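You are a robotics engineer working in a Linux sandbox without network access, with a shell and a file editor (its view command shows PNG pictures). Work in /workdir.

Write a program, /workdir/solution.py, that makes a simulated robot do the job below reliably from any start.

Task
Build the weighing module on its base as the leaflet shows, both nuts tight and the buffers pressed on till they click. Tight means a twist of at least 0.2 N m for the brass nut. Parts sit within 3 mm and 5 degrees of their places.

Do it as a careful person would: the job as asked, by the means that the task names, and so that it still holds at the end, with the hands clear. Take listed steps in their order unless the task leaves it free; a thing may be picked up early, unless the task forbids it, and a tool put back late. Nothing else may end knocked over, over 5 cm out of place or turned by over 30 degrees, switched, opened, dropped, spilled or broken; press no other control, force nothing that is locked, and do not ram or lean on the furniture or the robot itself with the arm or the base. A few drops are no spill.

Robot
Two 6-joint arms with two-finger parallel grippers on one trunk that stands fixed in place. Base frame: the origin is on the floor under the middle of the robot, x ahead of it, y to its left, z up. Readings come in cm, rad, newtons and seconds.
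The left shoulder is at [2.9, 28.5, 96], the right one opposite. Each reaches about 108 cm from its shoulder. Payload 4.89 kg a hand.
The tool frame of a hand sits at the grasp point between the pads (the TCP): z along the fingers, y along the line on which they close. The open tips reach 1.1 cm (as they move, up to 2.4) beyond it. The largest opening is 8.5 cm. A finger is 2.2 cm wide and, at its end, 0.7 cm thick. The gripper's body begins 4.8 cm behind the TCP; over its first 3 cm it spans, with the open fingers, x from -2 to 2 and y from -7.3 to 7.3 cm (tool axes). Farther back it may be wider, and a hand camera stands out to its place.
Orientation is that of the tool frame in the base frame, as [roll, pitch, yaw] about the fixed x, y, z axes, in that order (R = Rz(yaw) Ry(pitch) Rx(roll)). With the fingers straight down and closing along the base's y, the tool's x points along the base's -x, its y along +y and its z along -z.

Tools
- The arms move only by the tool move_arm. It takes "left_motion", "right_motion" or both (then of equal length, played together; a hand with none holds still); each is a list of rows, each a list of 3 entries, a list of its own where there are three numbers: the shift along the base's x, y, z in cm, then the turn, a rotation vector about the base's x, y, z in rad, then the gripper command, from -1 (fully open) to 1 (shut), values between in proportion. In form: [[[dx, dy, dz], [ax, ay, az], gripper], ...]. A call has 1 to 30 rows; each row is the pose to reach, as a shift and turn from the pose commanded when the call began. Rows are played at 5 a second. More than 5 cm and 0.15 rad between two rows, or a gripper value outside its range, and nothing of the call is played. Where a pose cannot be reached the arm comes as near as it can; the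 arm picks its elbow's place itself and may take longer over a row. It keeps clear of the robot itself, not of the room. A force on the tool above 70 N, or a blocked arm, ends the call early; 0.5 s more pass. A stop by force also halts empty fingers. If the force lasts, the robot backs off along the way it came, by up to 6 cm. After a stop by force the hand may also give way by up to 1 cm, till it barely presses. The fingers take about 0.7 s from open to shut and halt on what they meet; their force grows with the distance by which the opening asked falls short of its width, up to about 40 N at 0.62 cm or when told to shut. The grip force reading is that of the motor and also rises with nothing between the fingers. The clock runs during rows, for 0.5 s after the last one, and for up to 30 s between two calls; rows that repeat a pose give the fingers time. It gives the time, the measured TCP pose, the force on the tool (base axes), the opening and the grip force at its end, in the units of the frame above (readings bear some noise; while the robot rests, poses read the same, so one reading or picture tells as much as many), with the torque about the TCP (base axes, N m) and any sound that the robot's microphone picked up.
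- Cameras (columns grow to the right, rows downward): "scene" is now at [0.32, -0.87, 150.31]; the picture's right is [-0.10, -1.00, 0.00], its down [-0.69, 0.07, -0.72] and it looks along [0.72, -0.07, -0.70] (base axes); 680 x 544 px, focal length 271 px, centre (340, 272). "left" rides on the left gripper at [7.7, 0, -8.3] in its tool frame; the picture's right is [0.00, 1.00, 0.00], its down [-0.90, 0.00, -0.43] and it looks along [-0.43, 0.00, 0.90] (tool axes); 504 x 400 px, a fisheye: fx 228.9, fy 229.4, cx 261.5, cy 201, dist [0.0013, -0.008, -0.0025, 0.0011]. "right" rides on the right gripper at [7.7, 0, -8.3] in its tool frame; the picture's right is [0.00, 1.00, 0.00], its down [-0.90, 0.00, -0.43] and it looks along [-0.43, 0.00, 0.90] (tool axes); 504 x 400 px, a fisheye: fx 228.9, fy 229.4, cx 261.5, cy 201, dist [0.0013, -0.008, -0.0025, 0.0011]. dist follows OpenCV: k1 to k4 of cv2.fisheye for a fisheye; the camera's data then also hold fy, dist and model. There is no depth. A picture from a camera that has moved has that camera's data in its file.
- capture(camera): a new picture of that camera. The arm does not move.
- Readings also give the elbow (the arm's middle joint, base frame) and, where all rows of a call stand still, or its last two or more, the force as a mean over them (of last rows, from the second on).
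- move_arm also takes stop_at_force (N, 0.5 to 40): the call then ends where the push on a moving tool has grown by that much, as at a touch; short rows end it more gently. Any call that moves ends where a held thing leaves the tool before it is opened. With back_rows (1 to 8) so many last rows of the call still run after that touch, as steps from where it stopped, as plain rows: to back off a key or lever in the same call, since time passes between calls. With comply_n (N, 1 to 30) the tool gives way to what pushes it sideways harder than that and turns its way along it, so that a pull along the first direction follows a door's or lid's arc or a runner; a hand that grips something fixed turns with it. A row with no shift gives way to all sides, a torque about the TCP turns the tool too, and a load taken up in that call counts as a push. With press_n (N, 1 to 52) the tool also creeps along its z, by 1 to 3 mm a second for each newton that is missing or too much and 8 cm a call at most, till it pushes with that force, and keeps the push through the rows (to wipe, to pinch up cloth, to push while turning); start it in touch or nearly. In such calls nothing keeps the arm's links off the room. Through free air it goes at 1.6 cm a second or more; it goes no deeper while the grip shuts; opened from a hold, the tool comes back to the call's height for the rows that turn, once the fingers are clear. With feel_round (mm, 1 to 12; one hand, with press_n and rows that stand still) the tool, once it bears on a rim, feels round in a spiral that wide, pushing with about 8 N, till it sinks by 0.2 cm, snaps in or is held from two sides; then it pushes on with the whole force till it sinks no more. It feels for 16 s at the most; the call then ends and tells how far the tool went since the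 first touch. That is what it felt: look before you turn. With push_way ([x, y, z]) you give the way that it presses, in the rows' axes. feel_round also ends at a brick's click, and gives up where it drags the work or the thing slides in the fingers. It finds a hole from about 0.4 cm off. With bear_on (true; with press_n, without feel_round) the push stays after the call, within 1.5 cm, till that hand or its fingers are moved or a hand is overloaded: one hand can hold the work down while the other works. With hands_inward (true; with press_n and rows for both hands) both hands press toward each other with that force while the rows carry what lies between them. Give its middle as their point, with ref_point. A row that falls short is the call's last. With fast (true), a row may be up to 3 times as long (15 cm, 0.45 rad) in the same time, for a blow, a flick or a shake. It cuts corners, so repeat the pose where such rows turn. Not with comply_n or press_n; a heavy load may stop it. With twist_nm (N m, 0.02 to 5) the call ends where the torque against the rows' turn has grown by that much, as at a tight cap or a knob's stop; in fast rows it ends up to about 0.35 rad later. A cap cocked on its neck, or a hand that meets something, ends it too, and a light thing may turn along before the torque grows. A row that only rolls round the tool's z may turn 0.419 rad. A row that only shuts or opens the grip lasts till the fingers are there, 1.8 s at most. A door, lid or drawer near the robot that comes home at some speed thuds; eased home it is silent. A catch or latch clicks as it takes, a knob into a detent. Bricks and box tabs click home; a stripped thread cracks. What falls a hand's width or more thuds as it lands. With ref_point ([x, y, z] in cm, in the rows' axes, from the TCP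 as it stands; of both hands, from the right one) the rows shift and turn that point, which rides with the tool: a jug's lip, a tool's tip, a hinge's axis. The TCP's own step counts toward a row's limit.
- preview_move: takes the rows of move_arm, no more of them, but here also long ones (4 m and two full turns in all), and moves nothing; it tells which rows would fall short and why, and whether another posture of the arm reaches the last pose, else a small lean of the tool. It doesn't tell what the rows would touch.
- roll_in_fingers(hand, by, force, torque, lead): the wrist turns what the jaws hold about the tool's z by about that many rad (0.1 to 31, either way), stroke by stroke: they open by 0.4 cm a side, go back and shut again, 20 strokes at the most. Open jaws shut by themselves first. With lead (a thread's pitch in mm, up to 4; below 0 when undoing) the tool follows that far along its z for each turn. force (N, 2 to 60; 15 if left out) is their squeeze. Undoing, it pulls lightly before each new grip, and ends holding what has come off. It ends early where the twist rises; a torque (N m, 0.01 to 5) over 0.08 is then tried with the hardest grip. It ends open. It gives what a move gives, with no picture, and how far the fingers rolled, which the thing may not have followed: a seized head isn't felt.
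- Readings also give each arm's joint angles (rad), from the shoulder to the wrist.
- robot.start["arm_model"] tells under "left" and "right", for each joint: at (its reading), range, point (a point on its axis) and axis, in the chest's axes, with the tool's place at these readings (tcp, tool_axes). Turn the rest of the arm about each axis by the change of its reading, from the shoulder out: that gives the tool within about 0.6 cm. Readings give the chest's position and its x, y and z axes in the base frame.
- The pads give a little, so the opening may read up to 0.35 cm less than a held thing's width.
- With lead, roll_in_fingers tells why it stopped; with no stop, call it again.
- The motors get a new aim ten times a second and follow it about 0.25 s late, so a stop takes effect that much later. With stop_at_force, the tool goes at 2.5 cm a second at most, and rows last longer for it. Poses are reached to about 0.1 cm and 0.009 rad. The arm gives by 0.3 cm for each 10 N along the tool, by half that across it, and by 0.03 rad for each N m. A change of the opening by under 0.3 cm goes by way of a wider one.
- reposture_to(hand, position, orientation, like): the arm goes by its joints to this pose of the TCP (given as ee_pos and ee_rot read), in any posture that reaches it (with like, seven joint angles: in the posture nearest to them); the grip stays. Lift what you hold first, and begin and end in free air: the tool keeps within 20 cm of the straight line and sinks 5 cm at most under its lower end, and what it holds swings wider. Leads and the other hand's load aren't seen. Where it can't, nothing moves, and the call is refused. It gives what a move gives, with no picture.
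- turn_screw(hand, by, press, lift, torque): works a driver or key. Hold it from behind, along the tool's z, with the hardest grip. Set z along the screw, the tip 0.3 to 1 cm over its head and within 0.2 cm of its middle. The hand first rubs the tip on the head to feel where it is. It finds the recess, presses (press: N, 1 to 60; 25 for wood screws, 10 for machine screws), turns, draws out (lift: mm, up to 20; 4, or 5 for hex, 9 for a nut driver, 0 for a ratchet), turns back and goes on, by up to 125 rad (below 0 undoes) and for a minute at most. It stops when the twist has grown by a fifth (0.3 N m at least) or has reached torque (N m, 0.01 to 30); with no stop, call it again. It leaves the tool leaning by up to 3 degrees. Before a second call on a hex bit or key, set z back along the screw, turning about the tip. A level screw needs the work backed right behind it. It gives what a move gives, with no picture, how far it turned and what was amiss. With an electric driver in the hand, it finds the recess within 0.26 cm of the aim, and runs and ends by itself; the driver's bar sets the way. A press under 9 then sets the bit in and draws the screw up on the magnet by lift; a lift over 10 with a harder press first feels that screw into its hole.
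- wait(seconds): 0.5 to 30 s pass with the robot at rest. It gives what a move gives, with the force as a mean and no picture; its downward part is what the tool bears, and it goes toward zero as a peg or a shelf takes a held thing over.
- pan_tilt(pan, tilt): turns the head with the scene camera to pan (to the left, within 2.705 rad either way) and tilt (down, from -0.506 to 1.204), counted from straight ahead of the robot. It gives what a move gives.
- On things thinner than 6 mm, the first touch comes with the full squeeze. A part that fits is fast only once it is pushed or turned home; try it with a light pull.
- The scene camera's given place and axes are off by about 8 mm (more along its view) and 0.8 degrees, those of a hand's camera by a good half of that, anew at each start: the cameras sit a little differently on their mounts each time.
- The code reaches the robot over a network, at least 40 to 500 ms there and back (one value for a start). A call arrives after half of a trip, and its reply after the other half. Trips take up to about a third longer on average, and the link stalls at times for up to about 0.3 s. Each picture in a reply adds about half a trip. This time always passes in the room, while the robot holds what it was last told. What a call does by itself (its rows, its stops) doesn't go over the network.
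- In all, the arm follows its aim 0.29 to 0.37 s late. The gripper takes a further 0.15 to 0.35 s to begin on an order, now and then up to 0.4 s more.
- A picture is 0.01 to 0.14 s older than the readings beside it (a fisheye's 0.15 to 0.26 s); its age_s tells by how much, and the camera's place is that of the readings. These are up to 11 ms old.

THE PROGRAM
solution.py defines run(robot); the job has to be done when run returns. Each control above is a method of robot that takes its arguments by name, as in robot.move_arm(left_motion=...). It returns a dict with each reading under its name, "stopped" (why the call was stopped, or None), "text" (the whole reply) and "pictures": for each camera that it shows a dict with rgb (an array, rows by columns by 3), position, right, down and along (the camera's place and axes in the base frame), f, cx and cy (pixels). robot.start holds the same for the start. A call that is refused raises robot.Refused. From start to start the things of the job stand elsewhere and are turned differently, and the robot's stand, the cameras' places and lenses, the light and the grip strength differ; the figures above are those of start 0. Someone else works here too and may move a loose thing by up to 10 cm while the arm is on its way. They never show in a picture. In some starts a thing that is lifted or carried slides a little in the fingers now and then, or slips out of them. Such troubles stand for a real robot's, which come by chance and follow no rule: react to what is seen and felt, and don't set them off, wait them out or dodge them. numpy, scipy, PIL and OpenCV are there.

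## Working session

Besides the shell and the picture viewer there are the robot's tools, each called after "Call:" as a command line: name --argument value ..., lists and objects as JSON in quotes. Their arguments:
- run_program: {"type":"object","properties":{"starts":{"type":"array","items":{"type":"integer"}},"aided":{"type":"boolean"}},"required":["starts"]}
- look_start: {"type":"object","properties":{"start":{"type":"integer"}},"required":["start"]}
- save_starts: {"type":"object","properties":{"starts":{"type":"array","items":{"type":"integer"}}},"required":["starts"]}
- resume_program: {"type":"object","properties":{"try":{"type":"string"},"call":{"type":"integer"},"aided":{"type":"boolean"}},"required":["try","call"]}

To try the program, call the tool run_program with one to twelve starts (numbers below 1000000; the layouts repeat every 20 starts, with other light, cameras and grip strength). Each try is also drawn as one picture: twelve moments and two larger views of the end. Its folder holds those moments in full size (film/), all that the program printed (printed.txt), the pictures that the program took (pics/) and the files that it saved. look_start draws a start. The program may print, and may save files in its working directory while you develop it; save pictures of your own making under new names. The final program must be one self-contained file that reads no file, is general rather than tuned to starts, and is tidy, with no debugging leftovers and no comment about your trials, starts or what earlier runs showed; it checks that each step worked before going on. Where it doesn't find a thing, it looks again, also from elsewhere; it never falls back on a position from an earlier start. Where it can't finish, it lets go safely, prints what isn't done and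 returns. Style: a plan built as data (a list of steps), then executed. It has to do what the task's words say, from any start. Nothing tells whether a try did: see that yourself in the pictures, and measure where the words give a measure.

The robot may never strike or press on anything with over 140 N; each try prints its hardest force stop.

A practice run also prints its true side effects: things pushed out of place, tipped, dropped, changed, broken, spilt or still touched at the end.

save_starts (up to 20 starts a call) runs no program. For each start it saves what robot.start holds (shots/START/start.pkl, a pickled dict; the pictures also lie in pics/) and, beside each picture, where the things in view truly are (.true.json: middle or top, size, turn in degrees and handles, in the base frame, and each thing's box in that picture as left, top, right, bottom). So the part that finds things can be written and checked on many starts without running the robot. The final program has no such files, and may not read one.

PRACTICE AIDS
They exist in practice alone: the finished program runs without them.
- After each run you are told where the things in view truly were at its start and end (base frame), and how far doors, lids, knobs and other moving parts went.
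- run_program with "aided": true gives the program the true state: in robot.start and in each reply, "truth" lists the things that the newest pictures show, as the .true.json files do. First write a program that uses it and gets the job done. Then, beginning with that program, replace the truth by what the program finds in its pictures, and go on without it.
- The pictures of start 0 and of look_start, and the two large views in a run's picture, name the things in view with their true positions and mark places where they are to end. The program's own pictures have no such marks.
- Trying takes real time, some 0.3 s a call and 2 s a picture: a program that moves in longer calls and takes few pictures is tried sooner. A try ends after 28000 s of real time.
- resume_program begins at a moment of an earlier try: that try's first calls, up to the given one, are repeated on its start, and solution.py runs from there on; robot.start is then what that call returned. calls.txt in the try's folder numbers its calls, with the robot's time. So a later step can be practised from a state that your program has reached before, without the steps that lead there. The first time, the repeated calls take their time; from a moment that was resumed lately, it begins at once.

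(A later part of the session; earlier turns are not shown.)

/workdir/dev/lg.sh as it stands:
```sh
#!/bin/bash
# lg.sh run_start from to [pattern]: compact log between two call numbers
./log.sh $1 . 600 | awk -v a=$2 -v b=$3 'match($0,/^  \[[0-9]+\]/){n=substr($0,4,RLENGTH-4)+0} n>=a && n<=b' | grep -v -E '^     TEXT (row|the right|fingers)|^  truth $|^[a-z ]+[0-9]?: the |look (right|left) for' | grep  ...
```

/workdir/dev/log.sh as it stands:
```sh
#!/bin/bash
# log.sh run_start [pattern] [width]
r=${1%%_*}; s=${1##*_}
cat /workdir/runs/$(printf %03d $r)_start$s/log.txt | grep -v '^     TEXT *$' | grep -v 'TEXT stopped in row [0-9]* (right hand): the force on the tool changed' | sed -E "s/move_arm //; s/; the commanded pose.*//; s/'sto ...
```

Call:
run_program --starts '[25,28,29,30,31,32,33,34,35,36,37,38]' --aided true

```text
start 25: the program ran to its end; ended at 1491 s after 478 calls; force stops 0; side effects: none; picture: runs/020_start25/film.png
truly, at the start (base frame, cm): spacer block middle [97.5, -7.2, 74.5], turned 129.0 degrees; load cell middle [69.4, 2.1, 76.5], turned 132.0 degrees; spacer block middle [74.5, 13.1, 74.5], turned 64.0 degrees; pan carrier middle [91.2, 11.9, 74.9], turned 27.0 degrees; weighing pan middle [92.9, -36.1, 75.0], turned -22.0 degrees; brass nut middle [71.0, -22.0, 74.8], turned -12.0 degrees; brass nut middle [77.3, -44.7, 74.8], turned 29.0 degrees; pan buffer middle [95.2, -23.5, 75.5], turned 141.0 degrees; pan buffer middle [76.9, -34.8, 75.5], turned -24.0 degrees; pan buffer middle [72.3, -37.7, 75.5], turned -132.0 degrees; pan buffer middle [64.3, -37.2, 75.5], turned -148.0 degrees; white plug middle [70.1, -65.0, 74.7], turned -90.0 degrees; yellow plug middle [66.2, -70.0, 74.7], turned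 -90.0 degrees; green plug middle [77.9, -65.0, 74.7], turned -90.0 degrees; red plug middle [74.0, -70.0, 74.7], turned -90.0 degrees
truly, at the end (base frame, cm): spacer block middle [85.0, -13.2, 79.1], turned 90.0 degrees; load cell middle [85.1, -9.0, 78.9], turned -90.0 degrees; spacer block middle [85.1, -4.9, 75.9], turned 90.0 degrees; pan carrier middle [85.0, -14.3, 80.5], turned 90.0 degrees; weighing pan middle [85.0, -14.3, 83.7], turned 90.0 degrees; brass nut middle [85.1, -3.8, 79.4], turned 143.0 degrees; pan buffer middle [89.5, -9.3, 82.1], turned 159.0 degrees; pan buffer middle [80.5, -19.3, 82.1], turned -23.0 degrees; pan buffer middle [80.5, -9.3, 82.1], turned -130.0 degrees; white plug middle [70.1, -65.0, 74.7], turned -90.0 degrees; yellow plug middle [66.2, -70.0, 74.7], turned -90.0 degrees; green plug middle [77.9, -65.0, 74.7], turned -90.0 degrees; red plug middle [74.0, -70.0, 74.7], turned -90.0 degrees
drops {'lower nut': 1, 'upper nut': 1, 'pan': 1}
!! Trouble in line_up at call 107: forced drop
lower nut: forced drop
!! Trouble in line_up at call 286: forced drop
upper nut: forced drop
!! Trouble in line_up at call 428: forced drop
pan: forced drop
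Not done: []
calls 478 pictures 130 cpu 113 real 2386

start 28: the program ran to its end; ended at 4192 s after 1301 calls; force stops 0; side effects: wm nut1 on the floor; picture: runs/020_start28/film.png
truly, at the start (base frame, cm): spacer block middle [68.5, 9.3, 74.5], turned -163.0 degrees; load cell middle [69.0, -19.0, 76.5], turned -23.0 degrees; spacer block middle [73.8, -6.4, 74.5], turned 124.0 degrees; pan carrier middle [85.4, 9.7, 74.9], turned 161.0 degrees; weighing pan middle [90.5, -38.9, 75.0], turned -153.0 degrees; brass nut middle [74.5, -46.7, 74.8], turned -155.0 degrees; brass nut middle [65.5, -37.7, 74.8], turned 44.0 degrees; pan buffer middle [93.7, -0.9, 75.5], turned 170.0 degrees; pan buffer middle [86.3, -54.6, 75.5], turned 116.0 degrees; pan buffer middle [99.3, -13.8, 75.5], turned 174.0 degrees; pan buffer middle [70.5, -30.4, 75.5], turned 52.0 degrees
truly, at the end (base frame, cm): spacer block middle [85.1, -9.9, 75.9], turned -90.0 degrees; load cell middle [85.2, -14.1, 78.9], turned -90.0 degrees; spacer block middle [85.2, -18.1, 79.1], turned -89.0 degrees; pan carrier middle [85.2, -19.3, 80.5], turned -90.0 degrees; weighing pan middle [90.5, -38.9, 75.0], turned -153.0 degrees; brass nut middle [85.2, -8.8, 79.4], turned 129.0 degrees; pan buffer middle [93.7, -0.9, 75.5], turned 170.0 degrees; pan buffer middle [86.3, -54.6, 75.5], turned 116.0 degrees; pan buffer middle [99.3, -13.8, 75.5], turned 174.0 degrees; pan buffer middle [68.4, -31.5, 74.9], turned 112.0 degrees; green plug middle [77.7, -70.0, 74.7], turned -90.0 degrees; blue plug middle [81.8, -75.0, 74.7], turned -90.0 degrees; red plug middle [74.0, -75.0, 74.7], turned -90.0 degrees; white plug middle [70.1, -70.0, 74.7], turned -90.0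 degrees; yellow plug middle [66.2, -75.0, 74.7], turned -90.0 degrees; test board middle [90.6, -93.0, 81.5], turned -90.0 degrees
drops {'lower nut': 1, 'upper nut': 1, 'pan': 1}
!! Trouble in line_up at call 98: forced drop
lower nut: forced drop
!! Trouble in line_up at call 250: forced drop
upper nut: forced drop
!! Trouble in fetch at call 558: the brass nut could not be fetched
upper nut: the brass nut could not be fetched
!! Trouble in fetch at call 816: the brass nut could not be fetched
upper nut: the brass nut could not be fetched
!! Trouble in fetch at call 1075: the brass nut could not be fetched
upper nut: the brass nut could not be fetched
Traceback (most recent call last):
  File "solution.py", line 2047, in g
    try: r = f(s, *a, **k)
             ~^^^^^^^^^^^^
  File "solution.py", line 1461, in look
    picture = self.robot.capture(camera=arm.name)["pictures"][arm.name]
              ~~~~~~~~~~~~~~~~~~^^^^^^^^^^^^^^^^^
  File "solution.py", line 2016, in g
    if s.n > 1300: raise RuntimeError('call budget')
                   ^^^^^^^^^^^^^^^^^^^^^^^^^^^^^^^^^
RuntimeError: call budget

During handling of the above exception, another exception occurred:

Traceback (most recent call last):
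  File "solution.py", line 852, in move
    arrived = self.play(poses + poses[-1:] * 2, **options)
  File "solution.py", line 839, in play
    self.reply = self.robot.move_arm(**{f"{self.name}_motion": rows}, **options)
                 ~~~~~~~~~~~~~~~~~~~^^^^^^^^^^^^^^^^^^^^^^^^^^^^^^^^^^^^^^^^^^^^
  File "solution.py", line 2016, in g
    if s.n > 1300: raise RuntimeError('call budget')
                   ^^^^^^^^^^^^^^^^^^^^^^^^^^^^^^^^^
RuntimeError: call budget

calls 1301 pictures 541 cpu 875 real 5972

start 29: the program ran to its end; ended at 1361 s after 481 calls; force stops 0; side effects: none; picture: runs/020_start29/film.png
truly, at the start (base frame, cm): spacer block middle [72.4, -21.9, 74.5], turned 171.0 degrees; load cell middle [75.2, 12.1, 76.5], turned -106.0 degrees; spacer block middle [91.3, 20.1, 74.5], turned -44.0 degrees; pan carrier middle [90.7, 9.6, 74.9], turned -90.0 degrees; weighing pan middle [87.3, -32.6, 75.0], turned 178.0 degrees; brass nut middle [67.1, -38.0, 74.8], turned 84.0 degrees; brass nut middle [74.0, -9.9, 74.8], turned 81.0 degrees; pan buffer middle [82.4, -43.7, 75.5], turned -27.0 degrees; pan buffer middle [65.8, -27.5, 75.5], turned 142.0 degrees; pan buffer middle [72.5, -3.5, 75.5], turned -157.0 degrees; pan buffer middle [88.6, -45.3, 75.5], turned -83.0 degrees; module base middle [85.2, -11.0, 76.7], turned -90.0 degrees
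truly, at the end (base frame, cm): spacer block middle [85.2, -5.0, 75.9], turned -91.0 degrees; load cell middle [85.2, -9.0, 78.9], turned -90.0 degrees; spacer block middle [85.2, -13.1, 79.1], turned 90.0 degrees; pan carrier middle [85.2, -14.2, 80.5], turned 90.0 degrees; weighing pan middle [87.3, -32.6, 75.0], turned 178.0 degrees; brass nut middle [85.2, -3.8, 79.4], turned -166.0 degrees; brass nut middle [85.1, -14.2, 81.4], turned 175.0 degrees; pan buffer middle [89.7, -19.2, 82.1], turned -12.0 degrees; pan buffer middle [89.7, -9.2, 82.1], turned 160.0 degrees; pan buffer middle [80.7, -19.2, 82.1], turned -175.0 degrees; pan buffer middle [73.1, -27.0, 75.5], turned 97.0 degrees; module base middle [85.2, -11.0, 76.7], turned -90.0 degrees; white plug middle [70.1, -65.1, 74.7], turned -90.0 degrees; yellow plug middle [66.2, -70.1, 74.7], turned -90.0 degrees; green plug middle [77.9, -65.1, 74.7], turned -90.0 degrees; red plug middle [74.0, -70.1, 74.7], turned -90.0 degrees
drops {'upper spacer': 1, 'buffer 3': 1, 'buffer 4': 1}
!! Trouble in line_up at call 164: forced drop
upper spacer: forced drop
!! Trouble in line_up at call 338: forced drop
buffer 3: forced drop
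!! Trouble in line_up at call 419: forced drop
buffer 4: forced drop
buffer 4: row 1 steps farther than a row can; nothing moved
buffer 4: row 1 steps farther than a row can; nothing moved
buffer 4: row 1 steps farther than a row can; nothing moved
buffer 4: row 1 steps farther than a row can; nothing moved
buffer 4: row 1 steps farther than a row can; nothing moved
buffer 4: row 1 steps farther than a row can; nothing moved
buffer 4: row 1 steps farther than a row can; nothing moved
buffer 4: row 1 steps farther than a row can; nothing moved
drawing back: row 1 steps farther than a row can; nothing moved
drawing back: row 1 steps farther than a row can; nothing moved
Not done: ['buffer 4', 'pan']
calls 471 pictures 131 cpu 107 real 2222

start 30: the program ran to its end; ended at 4865 s after 1301 calls; force stops 0; side effects: none; picture: runs/020_start30/film.png
truly, at the start (base frame, cm): spacer block middle [96.1, -0.1, 74.5], turned 179.0 degrees; load cell middle [72.2, 2.1, 76.5], turned -101.0 degrees; spacer block middle [85.7, 23.7, 74.5], turned -154.0 degrees; pan carrier middle [91.0, 12.0, 74.9], turned 34.0 degrees; weighing pan middle [85.9, -40.9, 75.0], turned -69.0 degrees; brass nut middle [81.1, -27.8, 74.8], turned -157.0 degrees; brass nut middle [97.5, -34.0, 74.8], turned 153.0 degrees; pan buffer middle [66.1, -22.1, 75.5], turned -51.0 degrees; pan buffer middle [66.4, -6.1, 75.5], turned 50.0 degrees; pan buffer middle [76.3, -26.0, 75.5], turned -144.0 degrees; pan buffer middle [75.2, -18.2, 75.5], turned -121.0 degrees; white plug middle [70.1, -65.1, 74.7], turned -90.0 degrees; green plug middle [77.9, -65.1, 74.7], turned -90.0 degrees; yellow plug middle [66.2, -70.1, 74.7], turned -90.0 degrees; red plug middle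 [74.0, -70.1, 74.7], turned -90.0 degrees; blue plug middle [81.8, -70.1, 74.7], turned -90.0 degrees
truly, at the end (base frame, cm): spacer block middle [85.1, -13.2, 79.1], turned -90.0 degrees; load cell middle [85.1, -9.1, 78.9], turned -90.0 degrees; spacer block middle [85.2, -5.0, 75.9], turned -90.0 degrees; pan carrier middle [85.1, -14.2, 80.5], turned 90.0 degrees; weighing pan middle [83.9, -16.9, 84.5], turned 61.0 degrees; brass nut middle [85.1, -3.8, 79.4], turned -51.0 degrees; pan buffer middle [80.7, -9.2, 82.1], turned -33.0 degrees; pan buffer middle [89.7, -9.3, 82.1], turned 50.0 degrees; module base middle [85.2, -11.0, 76.7], turned -90.0 degrees; leaflet middle [113.1, -11.0, 87.3], turned -90.0 degrees
drops {'upper nut': 1, 'buffer 1': 1, 'pan': 1}
!! Trouble in line_up at call 297: forced drop
upper nut: forced drop
!! Trouble in line_up at call 385: forced drop
buffer 1: forced drop
!! Trouble in line_up at call 507: forced drop
pan: forced drop
!! Trouble in fetch at call 1245: no weighing pan is to be seen
pan: no weighing pan is to be seen
Traceback (most recent call last):
  File "solution.py", line 2047, in g
    try: r = f(s, *a, **k)
             ~^^^^^^^^^^^^
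  File "solution.py", line 1461, in look
    picture = self.robot.capture(camera=arm.name)["pictures"][arm.name]
              ~~~~~~~~~~~~~~~~~~^^^^^^^^^^^^^^^^^
  File "solution.py", line 2016, in g
    if s.n > 1300: raise RuntimeError('call budget')
                   ^^^^^^^^^^^^^^^^^^^^^^^^^^^^^^^^^
RuntimeError: call budget

During handling of the above exception, another exception occurred:

Traceback (most recent call last):
  File "solution.py", line 852, in move
    arrived = self.play(poses + poses[-1:] * 2, **options)
  File "solution.py", line 839, in play
    self.reply = self.robot.move_arm(**{f"{self.name}_motion": rows}, **options)
                 ~~~~~~~~~~~~~~~~~~~^^^^^^^^^^^^^^^^^^^^^^^^^^^^^^^^^^^^^^^^^^^^
  File "solution.py", line 2016, in g
    if s.n > 1300: raise RuntimeError('call budget')
                   ^^^^^^^^^^^^^^^^^^^^^^^^^^^^^^^^^
RuntimeError: call budget

calls 1301 pictures 467 cpu 2133 real 8666

start 31: the program ran to its end; ended at 2472 s after 821 calls; force stops 0; side effects: none; picture: runs/020_start31/film.png
truly, at the start (base frame, cm): spacer block middle [77.5, 19.6, 74.5], turned 10.0 degrees; load cell middle [67.3, -8.7, 76.5], turned 58.0 degrees; spacer block middle [98.4, -6.1, 74.5], turned 166.0 degrees; pan carrier middle [81.5, 6.0, 74.9], turned 51.0 degrees; weighing pan middle [92.5, -43.4, 75.0], turned -123.0 degrees; brass nut middle [95.7, -18.6, 74.8], turned 84.0 degrees; brass nut middle [72.3, -19.9, 74.8], turned 70.0 degrees; pan buffer middle [68.8, -41.1, 75.5], turned -92.0 degrees; pan buffer middle [76.4, -50.8, 75.5], turned 42.0 degrees; pan buffer middle [79.8, -36.9, 75.5], turned -4.0 degrees; pan buffer middle [77.8, -42.3, 75.5], turned 96.0 degrees; white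 plug middle [70.1, -70.0, 74.7], turned -90.0 degrees; yellow plug middle [66.2, -75.0, 74.7], turned -90.0 degrees; green plug middle [77.9, -70.0, 74.7], turned -90.0 degrees
truly, at the end (base frame, cm): spacer block middle [85.1, -10.0, 75.9], turned 90.0 degrees; load cell middle [85.1, -14.0, 78.9], turned -90.0 degrees; spacer block middle [85.2, -18.2, 79.1], turned -90.0 degrees; pan carrier middle [85.1, -19.3, 80.5], turned -90.0 degrees; weighing pan middle [85.1, -19.2, 83.7], turned -90.0 degrees; brass nut middle [85.1, -8.8, 79.4], turned -115.0 degrees; pan buffer middle [80.6, -14.3, 82.1], turned 14.0 degrees; white plug middle [70.1, -70.0, 74.7], turned -90.0 degrees; yellow plug middle [66.2, -75.0, 74.7], turned -90.0 degrees; green plug middle [77.9, -70.0, 74.7], turned -90.0 degrees; red plug middle [74.0, -75.0, 74.7], turned -90.0 degrees
drops {'lower nut': 1, 'carrier': 1, 'buffer 2': 1}
!! Trouble in line_up at call 102: forced drop
lower nut: forced drop
!! Trouble in line_up at call 241: forced drop
carrier: forced drop
!! Trouble in line_up at call 394: forced drop
buffer 2: forced drop
!! Trouble in fetch at call 621: the pan buffer could not be fetched
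buffer 2: the pan buffer could not be fetched
Not done: []
calls 821 pictures 252 cpu 234 real 3736

start 32: the program ran to its end; ended at 2454 s after 749 calls; force stops 0; side effects: none; picture: runs/020_start32/film.png
truly, at the start (base frame, cm): spacer block middle [75.9, -9.8, 74.5], turned 97.0 degrees; load cell middle [74.3, 18.1, 76.5], turned 142.0 degrees; spacer block middle [84.4, 11.4, 74.5], turned 2.0 degrees; pan carrier middle [98.1, 17.9, 74.9], turned 134.0 degrees; weighing pan middle [82.5, -45.4, 75.0], turned -44.0 degrees; brass nut middle [73.3, -29.4, 74.8], turned -118.0 degrees; brass nut middle [75.0, -20.8, 74.8], turned 103.0 degrees; pan buffer middle [80.6, -18.2, 75.5], turned -31.0 degrees; pan buffer middle [80.2, -30.5, 75.5], turned -137.0 degrees; white plug middle [75.1, -65.1, 74.7], turned -90.0 degrees; yellow plug middle [71.2, -70.1, 74.7], turned -90.0 degrees; green plug middle [82.9, -65.1, 74.7], turned -90.0 degrees; red plug middle [79.0, -70.1, 74.7], turned -90.0 degrees; blue plug middle [86.8, -70.1, 74.7], turned -90.0 degrees
truly, at the end (base frame, cm): spacer block middle [89.6, -4.9, 75.9], turned -88.0 degrees; load cell middle [89.7, -8.9, 78.9], turned -88.0 degrees; spacer block middle [89.8, -13.1, 79.1], turned 92.0 degrees; pan carrier middle [89.9, -14.1, 80.5], turned -88.0 degrees; weighing pan middle [89.9, -14.2, 83.7], turned -88.0 degrees; brass nut middle [89.5, -3.8, 79.4], turned -165.0 degrees; brass nut middle [89.8, -14.1, 81.4], turned -12.0 degrees; pan buffer middle [94.2, -9.0, 82.1], turned -172.0 degrees; pan buffer middle [85.6, -19.3, 82.1], turned -29.0 degrees; pan buffer middle [94.6, -19.0, 82.1], turned 135.0 degrees; pan buffer middle [85.2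, -9.3, 82.1], turned 95.0 degrees; white plug middle [75.1, -65.1, 74.7], turned -90.0 degrees; yellow plug middle [71.2, -70.1, 74.7], turned -90.0 degrees; red plug middle [79.0, -70.1, 74.7], turned -90.0 degrees
drops {'lower nut': 1, 'upper nut': 1, 'pan': 1}
!! Trouble in line_up at call 77: the load cell is held badly for its place
load cell: the load cell is held badly for its place
!! Trouble in line_up at call 97: the load cell is held badly for its place
load cell: the load cell is held badly for its place
!! Trouble in travel at call 114: the hand was stopped on its way: stopped in row 9 (right hand): the held thing left the tool; the commanded pose is now the measured one
load cell: the hand was stopped on its way: stopped in row 9 (right hand): the held thing left the tool; the commanded pose is now the measured one
!! Trouble in line_up at call 171: forced drop
lower nut: forced drop
!! Trouble in line_up at call 352: forced drop
upper nut: forced drop
!! Trouble in line_up at call 689: forced drop
pan: forced drop
Not done: []
calls 749 pictures 194 cpu 233 real 3690

start 33: the program ran to its end; ended at 1202 s after 349 calls; force stops 0; side effects: none; picture: runs/020_start33/film.png
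truly, at the start (base frame, cm): spacer block middle [69.7, -10.0, 74.5], turned 156.0 degrees; load cell middle [76.6, 7.7, 76.5], turned -81.0 degrees; spacer block middle [73.8, -18.0, 74.5], turned -41.0 degrees; pan carrier middle [95.3, -0.4, 74.9], turned 118.0 degrees; weighing pan middle [82.4, -57.4, 75.0], turned 50.0 degrees; brass nut middle [75.2, -30.1, 74.8], turned 2.0 degrees; brass nut middle [88.4, -42.4, 74.8], turned -117.0 degrees; pan buffer middle [102.7, -23.7, 75.5], turned -40.0 degrees; pan buffer middle [82.9, -38.0, 75.5], turned -94.0 degrees; pan buffer middle [79.7, -26.6, 75.5], turned 98.0 degrees; pan buffer middle [77.5, -45.4, 75.5], turned -115.0 degrees
truly, at the end (base frame, cm): spacer block middle [90.2, -15.0, 75.9], turned -90.0 degrees; load cell middle [90.1, -19.1, 78.9], turned -90.0 degrees; spacer block middle [90.1, -23.2, 79.1], turned 91.0 degrees; pan carrier middle [90.1, -24.4, 80.5], turned -91.0 degrees; weighing pan middle [82.4, -57.4, 75.0], turned 50.0 degrees; brass nut middle [90.1, -13.8, 79.4], turned 15.0 degrees; pan buffer middle [102.7, -23.7, 75.5], turned -40.0 degrees; pan buffer middle [82.9, -38.0, 75.5], turned -94.0 degrees; pan buffer middle [77.5, -45.4, 75.5], turned -115.0 degrees; white plug middle [75.1, -75.0, 74.7], turned -90.0 degrees
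drops {'upper nut': 1, 'buffer 1': 1, 'pan': 1}
!! Trouble in travel at call 126: the hand was stopped on its way: stopped in row 16 (right hand): the held thing left the tool; the commanded pose is now the measured one
upper spacer: the hand was stopped on its way: stopped in row 16 (right hand): the held thing left the tool; the commanded pose is now the measured one
!! Trouble in line_up at call 231: forced drop
upper nut: forced drop
!! Trouble in drag at call 277: the fingers have no room at the brass nut
upper nut: the fingers have no room at the brass nut
!! Trouble in drag at call 287: the fingers have no room at the brass nut
upper nut: the fingers have no room at the brass nut
!! Trouble in drag at call 297: the fingers have no room at the brass nut
upper nut: the fingers have no room at the brass nut
!! Trouble in drag at call 307: the fingers have no room at the brass nut
upper nut: the fingers have no room at the brass nut
!! Trouble in drag at call 317: the fingers have no room at the brass nut
upper nut: the fingers have no room at the brass nut
!! Trouble in drag at call 327: the fingers have no room at the brass nut
upper nut: the fingers have no room at the brass nut
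!! Trouble in drag at call 337: the fingers have no room at the brass nut
upper nut: the fingers have no room at the brass nut
!! Trouble in drag at call 347: the fingers have no room at the brass nut
upper nut: the fingers have no room at the brass nut
Not done: ['upper nut', 'buffer 1', 'buffer 2', 'buffer 3', 'buffer 4', 'pan']
calls 349 pictures 112 cpu 199 real 2015

start 34: the program ran to its end; ended at 1238 s after 415 calls; force stops 0; side effects: none; picture: runs/020_start34/film.png
truly, at the start (base frame, cm): spacer block middle [75.3, 8.1, 74.5], turned 88.0 degrees; load cell middle [70.2, -7.0, 76.5], turned -106.0 degrees; spacer block middle [69.4, 13.8, 74.5], turned -127.0 degrees; pan carrier middle [87.2, 10.6, 74.9], turned 168.0 degrees; weighing pan middle [96.7, -39.6, 75.0], turned 124.0 degrees; brass nut middle [66.3, -21.5, 74.8], turned 56.0 degrees; brass nut middle [77.1, -36.8, 74.8], turned 55.0 degrees; pan buffer middle [75.3, 3.2, 75.5], turned -84.0 degrees; pan buffer middle [78.1, -30.4, 75.5], turned 122.0 degrees; pan buffer middle [95.4, -27.6, 75.5], turned 121.0 degrees; pan buffer middle [72.2, -54.4, 75.5], turned 95.0 degrees; white plug middle [70.1, -65.0, 74.7], turned -90.0 degrees; yellow plug middle [66.2, -70.0, 74.7], turned -90.0 degrees; green plug middle [77.9, -65.0, 74.7], turned -90.0 degrees; red plug middle [74.0, -70.0, 74.7], turned -90.0 degrees; module base middle [85.2, -11.0, 76.7], turned -90.0 degrees
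truly, at the end (base frame, cm): spacer block middle [85.2, -4.9, 75.9], turned 90.0 degrees; load cell middle [85.1, -9.0, 78.9], turned -90.0 degrees; spacer block middle [85.1, -13.2, 79.1], turned -90.0 degrees; pan carrier middle [85.0, -14.3, 80.5], turned -91.0 degrees; weighing pan middle [96.7, -39.6, 75.0], turned 124.0 degrees; brass nut middle [85.2, -3.8, 79.4], turned 176.0 degrees; brass nut middle [85.1, -14.2, 81.4], turned -171.0 degrees; pan buffer middle [69.9, -15.1, 74.9], turned 134.0 degrees; pan buffer middle [78.1, -30.4, 75.5], turned 122.0 degrees; pan buffer middle [95.4, -27.6, 75.5], turned 121.0 degrees; pan buffer middle [72.2, -54.4, 75.5], turned 95.0 degrees; module base middle [85.2, -11.0, 76.7], turned -90.0 degrees; white plug middle [70.1, -65.0, 74.7], turned -90.0 degrees; yellow plug middle [66.2, -70.0, 74.7], turned -90.0 degrees; green plug middle [77.9, -65.0, 74.7], turned -90.0 degrees; red plug middle [74.0, -70.0, 74.7], turned -90.0 degrees
drops {'upper nut': 1, 'buffer 1': 1, 'pan': 1}
!! Trouble in line_up at call 178: forced drop
upper nut: forced drop
!! Trouble in line_up at call 294: forced drop
buffer 1: forced drop
buffer 1: row 1 steps farther than a row can; nothing moved
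buffer 1: the rows must be a list of 1 to 30 entries
buffer 1: the rows must be a list of 1 to 30 entries
buffer 1: the rows must be a list of 1 to 30 entries
buffer 1: the rows must be a list of 1 to 30 entries
buffer 1: the rows must be a list of 1 to 30 entries
buffer 1: the rows must be a list of 1 to 30 entries
buffer 1: the rows must be a list of 1 to 30 entries
Not done: ['buffer 1', 'buffer 2', 'buffer 3', 'buffer 4', 'pan']
calls 407 pictures 122 cpu 75 real 2197

start 35: the program ran to its end; ended at 3937 s after 1301 calls; force stops 0; side effects: none; picture: runs/020_start35/film.png
truly, at the start (base frame, cm): spacer block middle [98.8, -3.9, 74.5], turned 52.0 degrees; load cell middle [73.9, 7.5, 76.5], turned -143.0 degrees; spacer block middle [68.9, 18.8, 74.5], turned -34.0 degrees; pan carrier middle [93.3, 16.1, 74.9], turned 147.0 degrees; weighing pan middle [92.7, -33.0, 75.0], turned -108.0 degrees; brass nut middle [79.1, -46.9, 74.8], turned -134.0 degrees; brass nut middle [70.0, -35.7, 74.8], turned -106.0 degrees; pan buffer middle [79.0, -30.3, 75.5], turned -41.0 degrees; pan buffer middle [64.7, -19.5, 75.5], turned -172.0 degrees; pan buffer middle [91.7, -46.7, 75.5], turned -149.0 degrees; pan buffer middle [67.3, -30.0, 75.5], turned -24.0 degrees; white plug middle [70.1, -65.0, 74.7], turned -90.0 degrees
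truly, at the end (base frame, cm): spacer block middle [85.1, -13.1, 79.1], turned 90.0 degrees; load cell middle [85.2, -9.0, 78.9], turned -90.0 degrees; spacer block middle [85.2, -4.9, 75.9], turned 90.0 degrees; pan carrier middle [85.2, -14.2, 80.5], turned -89.0 degrees; weighing pan middle [92.7, -33.0, 75.0], turned -108.0 degrees; brass nut middle [85.2, -3.8, 79.4], turned 6.0 degrees; brass nut middle [85.2, -14.2, 81.4], turned 143.0 degrees; pan buffer middle [89.8, -19.2, 82.1], turned -41.0 degrees; pan buffer middle [80.8, -19.3, 82.1], turned -171.0 degrees; pan buffer middle [80.6, -16.5, 76.3], turned -148.0 degrees; pan buffer middle [89.7, -9.2, 82.1], turned -5.0 degrees; module base middle [85.2, -11.0, 76.7], turned -90.0 degrees; leaflet middle [113.2, -11.5, 87.3], turned -90.0 degrees
drops {'upper nut': 1, 'buffer 1': 1, 'pan': 1}
!! Trouble in travel at call 51: the hand was stopped on its way: stopped in row 25 (right hand): the held thing left the tool; the commanded pose is now the measured one
lower spacer: the hand was stopped on its way: stopped in row 25 (right hand): the held thing left the tool; the commanded pose is now the measured one
!! Trouble in line_up at call 248: forced drop
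upper nut: forced drop
!! Trouble in line_up at call 356: forced drop
buffer 1: forced drop
!! Trouble in fetch at call 709: no pan buffer is to be seen
buffer 4: no pan buffer is to be seen
!! Trouble in fetch at call 846: no pan buffer is to be seen
buffer 4: no pan buffer is to be seen
!! Trouble in fetch at call 985: no pan buffer is to be seen
buffer 4: no pan buffer is to be seen
!! Trouble in fetch at call 1124: no pan buffer is to be seen
buffer 4: no pan buffer is to be seen
Traceback (most recent call last):
  File "solution.py", line 852, in move
    arrived = self.play(poses + poses[-1:] * 2, **options)
  File "solution.py", line 839, in play
    self.reply = self.robot.move_arm(**{f"{self.name}_motion": rows}, **options)
                 ~~~~~~~~~~~~~~~~~~~^^^^^^^^^^^^^^^^^^^^^^^^^^^^^^^^^^^^^^^^^^^^
  File "solution.py", line 2016, in g
    if s.n > 1300: raise RuntimeError('call budget')
                   ^^^^^^^^^^^^^^^^^^^^^^^^^^^^^^^^^
RuntimeError: call budget

During handling of the above exception, another exception occurred:

Traceback (most recent call last):
  File "solution.py", line 852, in move
    arrived = self.play(poses + poses[-1:] * 2, **options)
  File "solution.py", line 839, in play
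    self.reply = self.robot.move_arm(**{f"{self.name}_motion": rows}, **options)
                 ~~~~~~~~~~~~~~~~~~~^^^^^^^^^^^^^^^^^^^^^^^^^^^^^^^^^^^^^^^^^^^^
  File "solution.py", line 2016, in g
    if s.n > 1300: raise RuntimeError('call budget')
                   ^^^^^^^^^^^^^^^^^^^^^^^^^^^^^^^^^
RuntimeError: call budget

calls 1301 pictures 523 cpu 824 real 5910

start 36: the program ran to its end; ended at 3851 s after 1301 calls; force stops 0; side effects: none; picture: runs/020_start36/film.png
truly, at the start (base frame, cm): spacer block middle [69.6, -2.6, 74.5], turned 102.0 degrees; load cell middle [73.4, 15.3, 76.5], turned -172.0 degrees; spacer block middle [96.0, 1.4, 74.5], turned 36.0 degrees; pan carrier middle [90.6, 14.6, 74.9], turned 172.0 degrees; weighing pan middle [97.6, -44.2, 75.0], turned -163.0 degrees; brass nut middle [71.6, -30.8, 74.8], turned -62.0 degrees; brass nut middle [74.6, -20.4, 74.8], turned -49.0 degrees; pan buffer middle [86.5, -31.3, 75.5], turned -45.0 degrees; pan buffer middle [77.8, -36.9, 75.5], turned 116.0 degrees; pan buffer middle [68.9, -19.6, 75.5], turned -52.0 degrees; pan buffer middle [83.4, -25.8, 75.5], turned -159.0 degrees; white plug middle [70.1, -65.0, 74.7], turned -90.0 degrees
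truly, at the end (base frame, cm): spacer block middle [85.2, -4.9, 75.9], turned 90.0 degrees; load cell middle [85.1, -9.0, 78.9], turned -90.0 degrees; spacer block middle [85.1, -13.2, 79.1], turned -90.0 degrees; pan carrier middle [85.1, -14.3, 80.5], turned -91.0 degrees; weighing pan middle [97.6, -44.2, 75.0], turned -163.0 degrees; brass nut middle [85.1, -14.2, 81.4], turned 48.0 degrees; brass nut middle [85.2, -3.8, 79.4], turned 64.0 degrees; pan buffer middle [80.6, -19.2, 82.1], turned -46.0 degrees; pan buffer middle [89.7, -9.3, 82.1], turned 133.0 degrees; pan buffer middle [89.6, -19.3, 82.1], turned -53.0 degrees; pan buffer middle [88.7, -13.2, 76.3], turned -71.0 degrees; module base middle [85.2, -11.0, 76.7], turned -90.0 degrees; leaflet middle [112.1, -12.7, 87.3], turned -90.0 degrees
drops {'upper spacer': 1, 'buffer 3': 1, 'buffer 4': 1}
!! Trouble in line_up at call 144: forced drop
upper spacer: forced drop
!! Trouble in line_up at call 320: forced drop
buffer 3: forced drop
!! Trouble in fetch at call 858: no pan buffer is to be seen
buffer 4: no pan buffer is to be seen
!! Trouble in fetch at call 1233: no pan buffer is to be seen
buffer 4: no pan buffer is to be seen
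Traceback (most recent call last):
  File "solution.py", line 852, in move
    arrived = self.play(poses + poses[-1:] * 2, **options)
  File "solution.py", line 839, in play
    self.reply = self.robot.move_arm(**{f"{self.name}_motion": rows}, **options)
                 ~~~~~~~~~~~~~~~~~~~^^^^^^^^^^^^^^^^^^^^^^^^^^^^^^^^^^^^^^^^^^^^
  File "solution.py", line 2016, in g
    if s.n > 1300: raise RuntimeError('call budget')
                   ^^^^^^^^^^^^^^^^^^^^^^^^^^^^^^^^^
RuntimeError: call budget

During handling of the above exception, another exception occurred:

Traceback (most recent call last):
  File "solution.py", line 852, in move
    arrived = self.play(poses + poses[-1:] * 2, **options)
  File "solution.py", line 839, in play
    self.reply = self.robot.move_arm(**{f"{self.name}_motion": rows}, **options)
                 ~~~~~~~~~~~~~~~~~~~^^^^^^^^^^^^^^^^^^^^^^^^^^^^^^^^^^^^^^^^^^^^
  File "solution.py", line 2016, in g
    if s.n > 1300: raise RuntimeError('call budget')
                   ^^^^^^^^^^^^^^^^^^^^^^^^^^^^^^^^^
RuntimeError: call budget

calls 1301 pictures 528 cpu 840 real 5792

start 37: the program ran to its end; ended at 3834 s after 1301 calls; force stops 0; side effects: none; picture: runs/020_start37/film.png
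truly, at the start (base frame, cm): spacer block middle [96.1, -10.2, 74.5], turned -65.0 degrees; load cell middle [68.7, 13.8, 76.5], turned 27.0 degrees; spacer block middle [81.8, 15.5, 74.5], turned 86.0 degrees; pan carrier middle [94.8, 15.2, 74.9], turned 64.0 degrees; weighing pan middle [77.6, -29.7, 75.0], turned 177.0 degrees; brass nut middle [73.6, -1.8, 74.8], turned 33.0 degrees; brass nut middle [75.9, -42.0, 74.8], turned 118.0 degrees; pan buffer middle [65.1, -5.9, 75.5], turned 143.0 degrees; pan buffer middle [71.5, -11.2, 75.5], turned -72.0 degrees; pan buffer middle [76.2, -54.4, 75.5], turned 51.0 degrees; pan buffer middle [91.3, -31.6, 75.5], turned 31.0 degrees; white plug middle [70.1, -65.1, 74.7], turned -90.0 degrees; green plug middle [77.9, -65.1, 74.7], turned -90.0 degrees; yellow plug middle [66.2, -70.1, 74.7], turned -90.0 degrees; module base middle [85.2, -11.0, 76.7], turned -90.0 degrees
truly, at the end (base frame, cm): spacer block middle [85.2, -13.2, 79.1], turned 90.0 degrees; load cell middle [85.2, -9.1, 78.9], turned -90.0 degrees; spacer block middle [85.3, -5.0, 75.9], turned 90.0 degrees; pan carrier middle [85.3, -14.3, 80.5], turned 91.0 degrees; weighing pan middle [77.6, -29.8, 75.0], turned 176.0 degrees; brass nut middle [85.2, -3.8, 79.4], turned 128.0 degrees; brass nut middle [85.3, -14.3, 81.4], turned 146.0 degrees; pan buffer middle [89.9, -19.2, 82.1], turned 125.0 degrees; pan buffer middle [86.4, -17.2, 82.1], turned -83.0 degrees; pan buffer middle [80.9, -19.3, 82.1], turned 71.0 degrees; pan buffer middle [89.8, -9.2, 82.1], turned 49.0 degrees; module base middle [85.2, -11.0, 76.7], turned -90.0 degrees; white plug middle [70.1, -65.1, 74.7], turned -90.0 degrees; yellow plug middle [66.2, -70.1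, 74.7], turned -90.0 degrees; green plug middle [77.9, -65.1, 74.7], turned -90.0 degrees; leaflet middle [113.1, -11.0, 87.3], turned -90.0 degrees
drops {'upper nut': 1, 'buffer 1': 1, 'pan': 1}
!! Trouble in travel at call 173: the hand was stopped on its way: stopped in row 1 (right hand): the held thing left the tool; the commanded pose is now the measured one
carrier: the hand was stopped on its way: stopped in row 1 (right hand): the held thing left the tool; the commanded pose is now the measured one
!! Trouble in line_up at call 226: forced drop
upper nut: forced drop
!! Trouble in line_up at call 299: forced drop
buffer 1: forced drop
!! Trouble in fetch at call 652: no pan buffer is to be seen
buffer 4: no pan buffer is to be seen
!! Trouble in fetch at call 791: no pan buffer is to be seen
buffer 4: no pan buffer is to be seen
!! Trouble in fetch at call 920: no pan buffer is to be seen
buffer 4: no pan buffer is to be seen
!! Trouble in fetch at call 1049: no pan buffer is to be seen
buffer 4: no pan buffer is to be seen
!! Trouble in fetch at call 1178: no pan buffer is to be seen
buffer 4: no pan buffer is to be seen
Traceback (most recent call last):
  File "solution.py", line 852, in move
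    arrived = self.play(poses + poses[-1:] * 2, **options)
  File "solution.py", line 839, in play
    self.reply = self.robot.move_arm(**{f"{self.name}_motion": rows}, **options)
                 ~~~~~~~~~~~~~~~~~~~^^^^^^^^^^^^^^^^^^^^^^^^^^^^^^^^^^^^^^^^^^^^
  File "solution.py", line 2016, in g
    if s.n > 1300: raise RuntimeError('call budget')
                   ^^^^^^^^^^^^^^^^^^^^^^^^^^^^^^^^^
RuntimeError: call budget

During handling of the above exception, another exception occurred:

Traceback (most recent call last):
  File "solution.py", line 852, in move
    arrived = self.play(poses + poses[-1:] * 2, **options)
  File "solution.py", line 839, in play
    self.reply = self.robot.move_arm(**{f"{self.name}_motion": rows}, **options)
                 ~~~~~~~~~~~~~~~~~~~^^^^^^^^^^^^^^^^^^^^^^^^^^^^^^^^^^^^^^^^^^^^
  File "solution.py", line 2016, in g
    if s.n > 1300: raise RuntimeError('call budget')
                   ^^^^^^^^^^^^^^^^^^^^^^^^^^^^^^^^^
RuntimeError: call budget

calls 1301 pictures 534 cpu 881 real 5896

start 38: the program ran to its end; ended at 1792 s after 547 calls; force stops 0; side effects: none; picture: runs/020_start38/film.png
truly, at the start (base frame, cm): spacer block middle [95.7, 0.1, 74.5], turned 163.0 degrees; load cell middle [79.4, 8.2, 76.5], turned -131.0 degrees; spacer block middle [80.7, 21.9, 74.5], turned -54.0 degrees; pan carrier middle [94.1, 17.3, 74.9], turned 80.0 degrees; weighing pan middle [92.3, -44.9, 75.0], turned 120.0 degrees; brass nut middle [76.8, -34.6, 74.8], turned 103.0 degrees; brass nut middle [84.0, -27.1, 74.8], turned 35.0 degrees; pan buffer middle [65.3, -24.8, 75.5], turned 13.0 degrees; pan buffer middle [69.2, -0.9, 75.5], turned -156.0 degrees; pan buffer middle [70.7, -37.4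, 75.5], turned -49.0 degrees; pan buffer middle [75.7, -39.0, 75.5], turned -134.0 degrees
truly, at the end (base frame, cm): spacer block middle [85.1, -13.1, 79.1], turned -91.0 degrees; load cell middle [85.1, -9.0, 78.9], turned -90.0 degrees; spacer block middle [85.1, -4.9, 75.9], turned -91.0 degrees; pan carrier middle [85.1, -14.3, 80.5], turned 90.0 degrees; weighing pan middle [85.1, -14.2, 83.7], turned -90.0 degrees; brass nut middle [85.2, -3.8, 79.4], turned -156.0 degrees; pan buffer middle [80.6, -9.2, 82.1], turned -155.0 degrees; pan buffer middle [80.5, -19.2, 82.1], turned -135.0 degrees; white plug middle [70.1, -65.0, 74.7], turned -90.0 degrees; yellow plug middle [66.2, -70.0, 74.7], turned -90.0 degrees; green plug middle [77.9, -65.0, 74.7], turned -90.0 degrees; red plug middle [74.0, -70.0, 74.7], turned -90.0 degrees
drops {'lower nut': 1, 'upper nut': 1, 'pan': 1}
!! Trouble in line_up at call 102: forced drop
lower nut: forced drop
!! Trouble in travel at call 134: the hand was stopped on its way: stopped in row 21 (right hand): the held thing left the tool; the commanded pose is now the measured one
lower nut: the hand was stopped on its way: stopped in row 21 (right hand): the held thing left the tool; the commanded pose is now the measured one
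!! Trouble in travel at call 247: the hand was stopped on its way: stopped in row 20 (right hand): the held thing left the tool; the commanded pose is now the measured one
upper spacer: the hand was stopped on its way: stopped in row 20 (right hand): the held thing left the tool; the commanded pose is now the measured one
!! Trouble in pick at call 301: the pan carrier did not come up with the hand
carrier: the pan carrier did not come up with the hand
!! Trouble in line_up at call 365: forced drop
upper nut: forced drop
!! Trouble in line_up at call 513: forced drop
pan: forced drop
Not done: []
calls 547 pictures 159 cpu 135 real 2654
```

```bash
cd /workdir
cd dev; echo "--29"; ./lg.sh 20_29 455 475 . 200 | tail -16; echo "--34"; ./lg.sh 20_34 385 410 . 200 | tail -16; echo "--32"; ./lg.sh 20_32 64 80 . 200
```

```text
--29
buffer 4: row 1 steps farther than a row can; nothing moved
== buffer 4 (checkpoint 466)
  choose right direct pan buffer (73.00,-27.06,74.02) yaw 22.5 tilt 0.0 cost 0.01 lean 0.00 w 1.78 open 3.6
  [467] t1356 l [67.44,-29.31,87.57] r[3.141,-1.012,0.393] F=[0.5,-0.1,-0.1] M=[0.02,0.03,0.04] w=3.05  
buffer 4: row 1 steps farther than a row can; nothing moved
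== buffer 4 (checkpoint 467)
  choose right direct pan buffer (73.00,-27.06,74.02) yaw 22.5 tilt 0.0 cost 0.01 lean 0.00 w 1.78 open 3.6
  [468] t1357 l [67.44,-29.31,87.57] r[3.141,-1.012,0.393] F=[-0.3,0.4,-0.2] M=[0.0,-0.03,0.02] w=3.05  
buffer 4: row 1 steps farther than a row can; nothing moved
  [469] t1358 l [67.44,-29.31,87.57] r[3.141,-1.012,0.393] F=[0.5,0.5,-0.4] M=[-0.01,-0.01,0.0] w=3.05  
drawing back: row 1 steps farther than a row can; nothing moved
  [470] t1359 l [67.44,-29.31,87.57] r[3.141,-1.012,0.393] F=[0.2,0.5,0.6] M=[-0.01,0.01,-0.01] w=3.05  
  [471] t1360 l [67.44,-29.31,87.57] r[3.141,-1.012,0.393] F=[0.3,-0.2,-1.0] M=[0.02,-0.01,0.01] w=3.05  
drawing back: row 1 steps farther than a row can; nothing moved
Not done: ['buffer 4','pan']
calls 471 pictures 131 cpu 107 real 2222
--34
  [395] t1224 r [53.24,-43.54,100.05] r[-3.121,0.014,3.053] F=[0.3,-0.3,-0.4] M=[-0.02,0.0,0.0] w=8.46  
== buffer 1 (checkpoint 395)
  [396] t1225 l [65.5,-19.51,87.42] r[-3.14,-1.054,0.784] F=[-0.2,-0.6,0.0] M=[-0.03,0.02,0.03] w=2.49  
  [397] t1227 r [53.24,-43.54,100.05] r[-3.121,0.014,3.053] F=[0.6,0.1,-0.2] M=[-0.01,0.0,0.02] w=8.46  
  truth pan buffer [69.9,-15.1,74.9] yaw 134.0 tilt 90
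  [399] t1229 r [53.24,-43.54,100.05] r[-3.121,0.014,3.053] F=[-0.8,0.2,0.3] M=[0.01,-0.03,-0.01] w=8.46  
  truth pan buffer [69.9,-15.1,74.9] yaw 134.0 tilt 90
  [401] t1230 r [53.24,-43.54,100.05] r[-3.121,0.014,3.053] F=[0.7,0.1,0.2] M=[0.02,0.01,0.03] w=8.46  
  truth pan buffer [69.9,-15.1,74.9] yaw 134.0 tilt 90
  [403] t1232 r [53.24,-43.54,100.05] r[-3.121,0.014,3.053] F=[-0.7,-1.0,1.0] M=[0.01,0.01,0.01] w=8.46  
  truth pan buffer [69.9,-15.1,74.9] yaw 134.0 tilt 90
  [405] t1234 r [53.24,-43.54,100.05] r[-3.121,0.014,3.053] F=[-0.3,-0.6,0.0] M=[0.05,0.0,0.02] w=8.46  
  [406] t1237 r [52.06,-46.17,100.06] r[3.138,0.0,3.14] F=[0.06,0.1,0.09] M=[0.01,0.01,-0.02] w=8.46  
  [407] t1238 l [65.5,-19.5,87.5] r[-3.14,-1.054,0.784] F=[-0.3,0.6,-0.9] M=[-0.02,-0.03,0.01] w=2.49  
Not done: ['buffer 1','buffer 2','buffer 3','buffer 4','pan']
calls 407 pictures 122 cpu 75 real 2197
--32
  truth spacer block [90.2,-4.9,75.9] yaw -90.0 tilt 0
  [65] t184 r [89.14,-6.74,86.06] r[-3.136,-0.005,3.065] F=[0.02,0.09,0.0] M=[0.0,-0.01,0.0] w=4.24  
  truth spacer block [90.2,-4.9,75.9] yaw -90.0 tilt 0
  inspect lower spacer err (-0.01,0.01,0.14) yaw -0.2 tilt 0.0 score 0.92 in base frame (-6.11,0.01,1.40) yaw -0.2 tilt 0.0 world (90.21,-4.87,75.41) yaw -90.3 tilt 0.0
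== load cell (checkpoint 66)
  choose right direct load cell (74.32,18.05,74.01) yaw 142.3 tilt 0.0 cost 1.61 lean 0.10 w 3.0 open 4.8
  [67] t189 r [77.0,16.16,81.68] r[3.14,0.096,2.486] F=[0.09,0.24,-0.01] M=[0.01,0.0,0.01] w=4.24  
  [68] t191 r [77.0,16.13,81.6] r[3.14,0.096,2.486] F=[0.01,-0.04,-0.19] M=[0.0,0.0,0.04] w=4.82  
  truth load cell [74.3,18.1,76.5] yaw 142.0 tilt 0
  sight True (74.33,18.19,74.01) yaw 142.3 tilt 0.0
  [70] t194 r [77.01,16.15,81.69] r[3.14,0.096,2.486] F=[0.38,0.05,-0.37] M=[0.01,0.01,-0.04] w=4.82  
  [71] t198 r {saf: 8} [77.58,15.46,76.88] r[3.14,0.096,2.486] F=[0.12,-0.01,0.13] M=[-0.01,0.0,0.02] w=4.82  
  truth load cell [74.3,18.1,76.5] yaw 142.0 tilt 0
  sight True (74.32,18.14,74.01) yaw 142.3 tilt 0.0
  [73] t201 r {saf: 8} [77.43,15.7,76.79] r[-3.138,0.108,2.487] F=[-0.04,0.07,0.21] M=[-0.01,-0.03,-0.04] w=4.82  
  [74] t203 r [77.43,15.7,76.8] r[-3.138,0.108,2.487] F=[0.02,0.04,0.12] M=[-0.07,-0.07,-0.01] w=3.0  
  [75] t205 r {saf: 12} [77.58,15.68,78.81] r[-3.136,0.107,2.487] F=[-0.05,0.04,-1.65] M=[-0.06,-0.07,-0.01] w=3.0  
  pick True 3.0
== line_up load cell (checkpoint 75)
  [76] t211 r [90.33,-5.04,84.16] r[3.137,0.098,-1.576] F=[-0.01,-0.21,-2.06] M=[0.11,-0.03,-0.01] w=3.0  
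  truth load cell [90.3,-9.1,83.7] yaw -90.0 tilt 3
  hold moved [-0.019  0.049  0.159] [ 0.001 -0.061  0.001] agree 0.81 0.69 centre [90.29 -9.02 83.77]
!! Trouble in line_up at call 77: the load cell is held badly for its place
== load cell (checkpoint 77)
  [78] t215 r [78.0,-2.87,79.32] r[3.14,0.037,-1.573] F=[0.1,0.35,-2.16] M=[0.11,-0.03,0.04] w=3.0  
  truth load cell [78.0,-7.0,79.1] yaw -90.0 tilt 0
  hold moved [-0.016 -0.002  0.026] [-0.    -0.002 -0.001] agree 0.90 0.69 centre [77.98 -6.89 79.18]
  [80] t217 r [78.06,-3.0,78.64] r[3.14,0.037,-1.573] F=[0.11,-0.18,-2.04] M=[0.09,0.01,-0.01] w=3.0  
```

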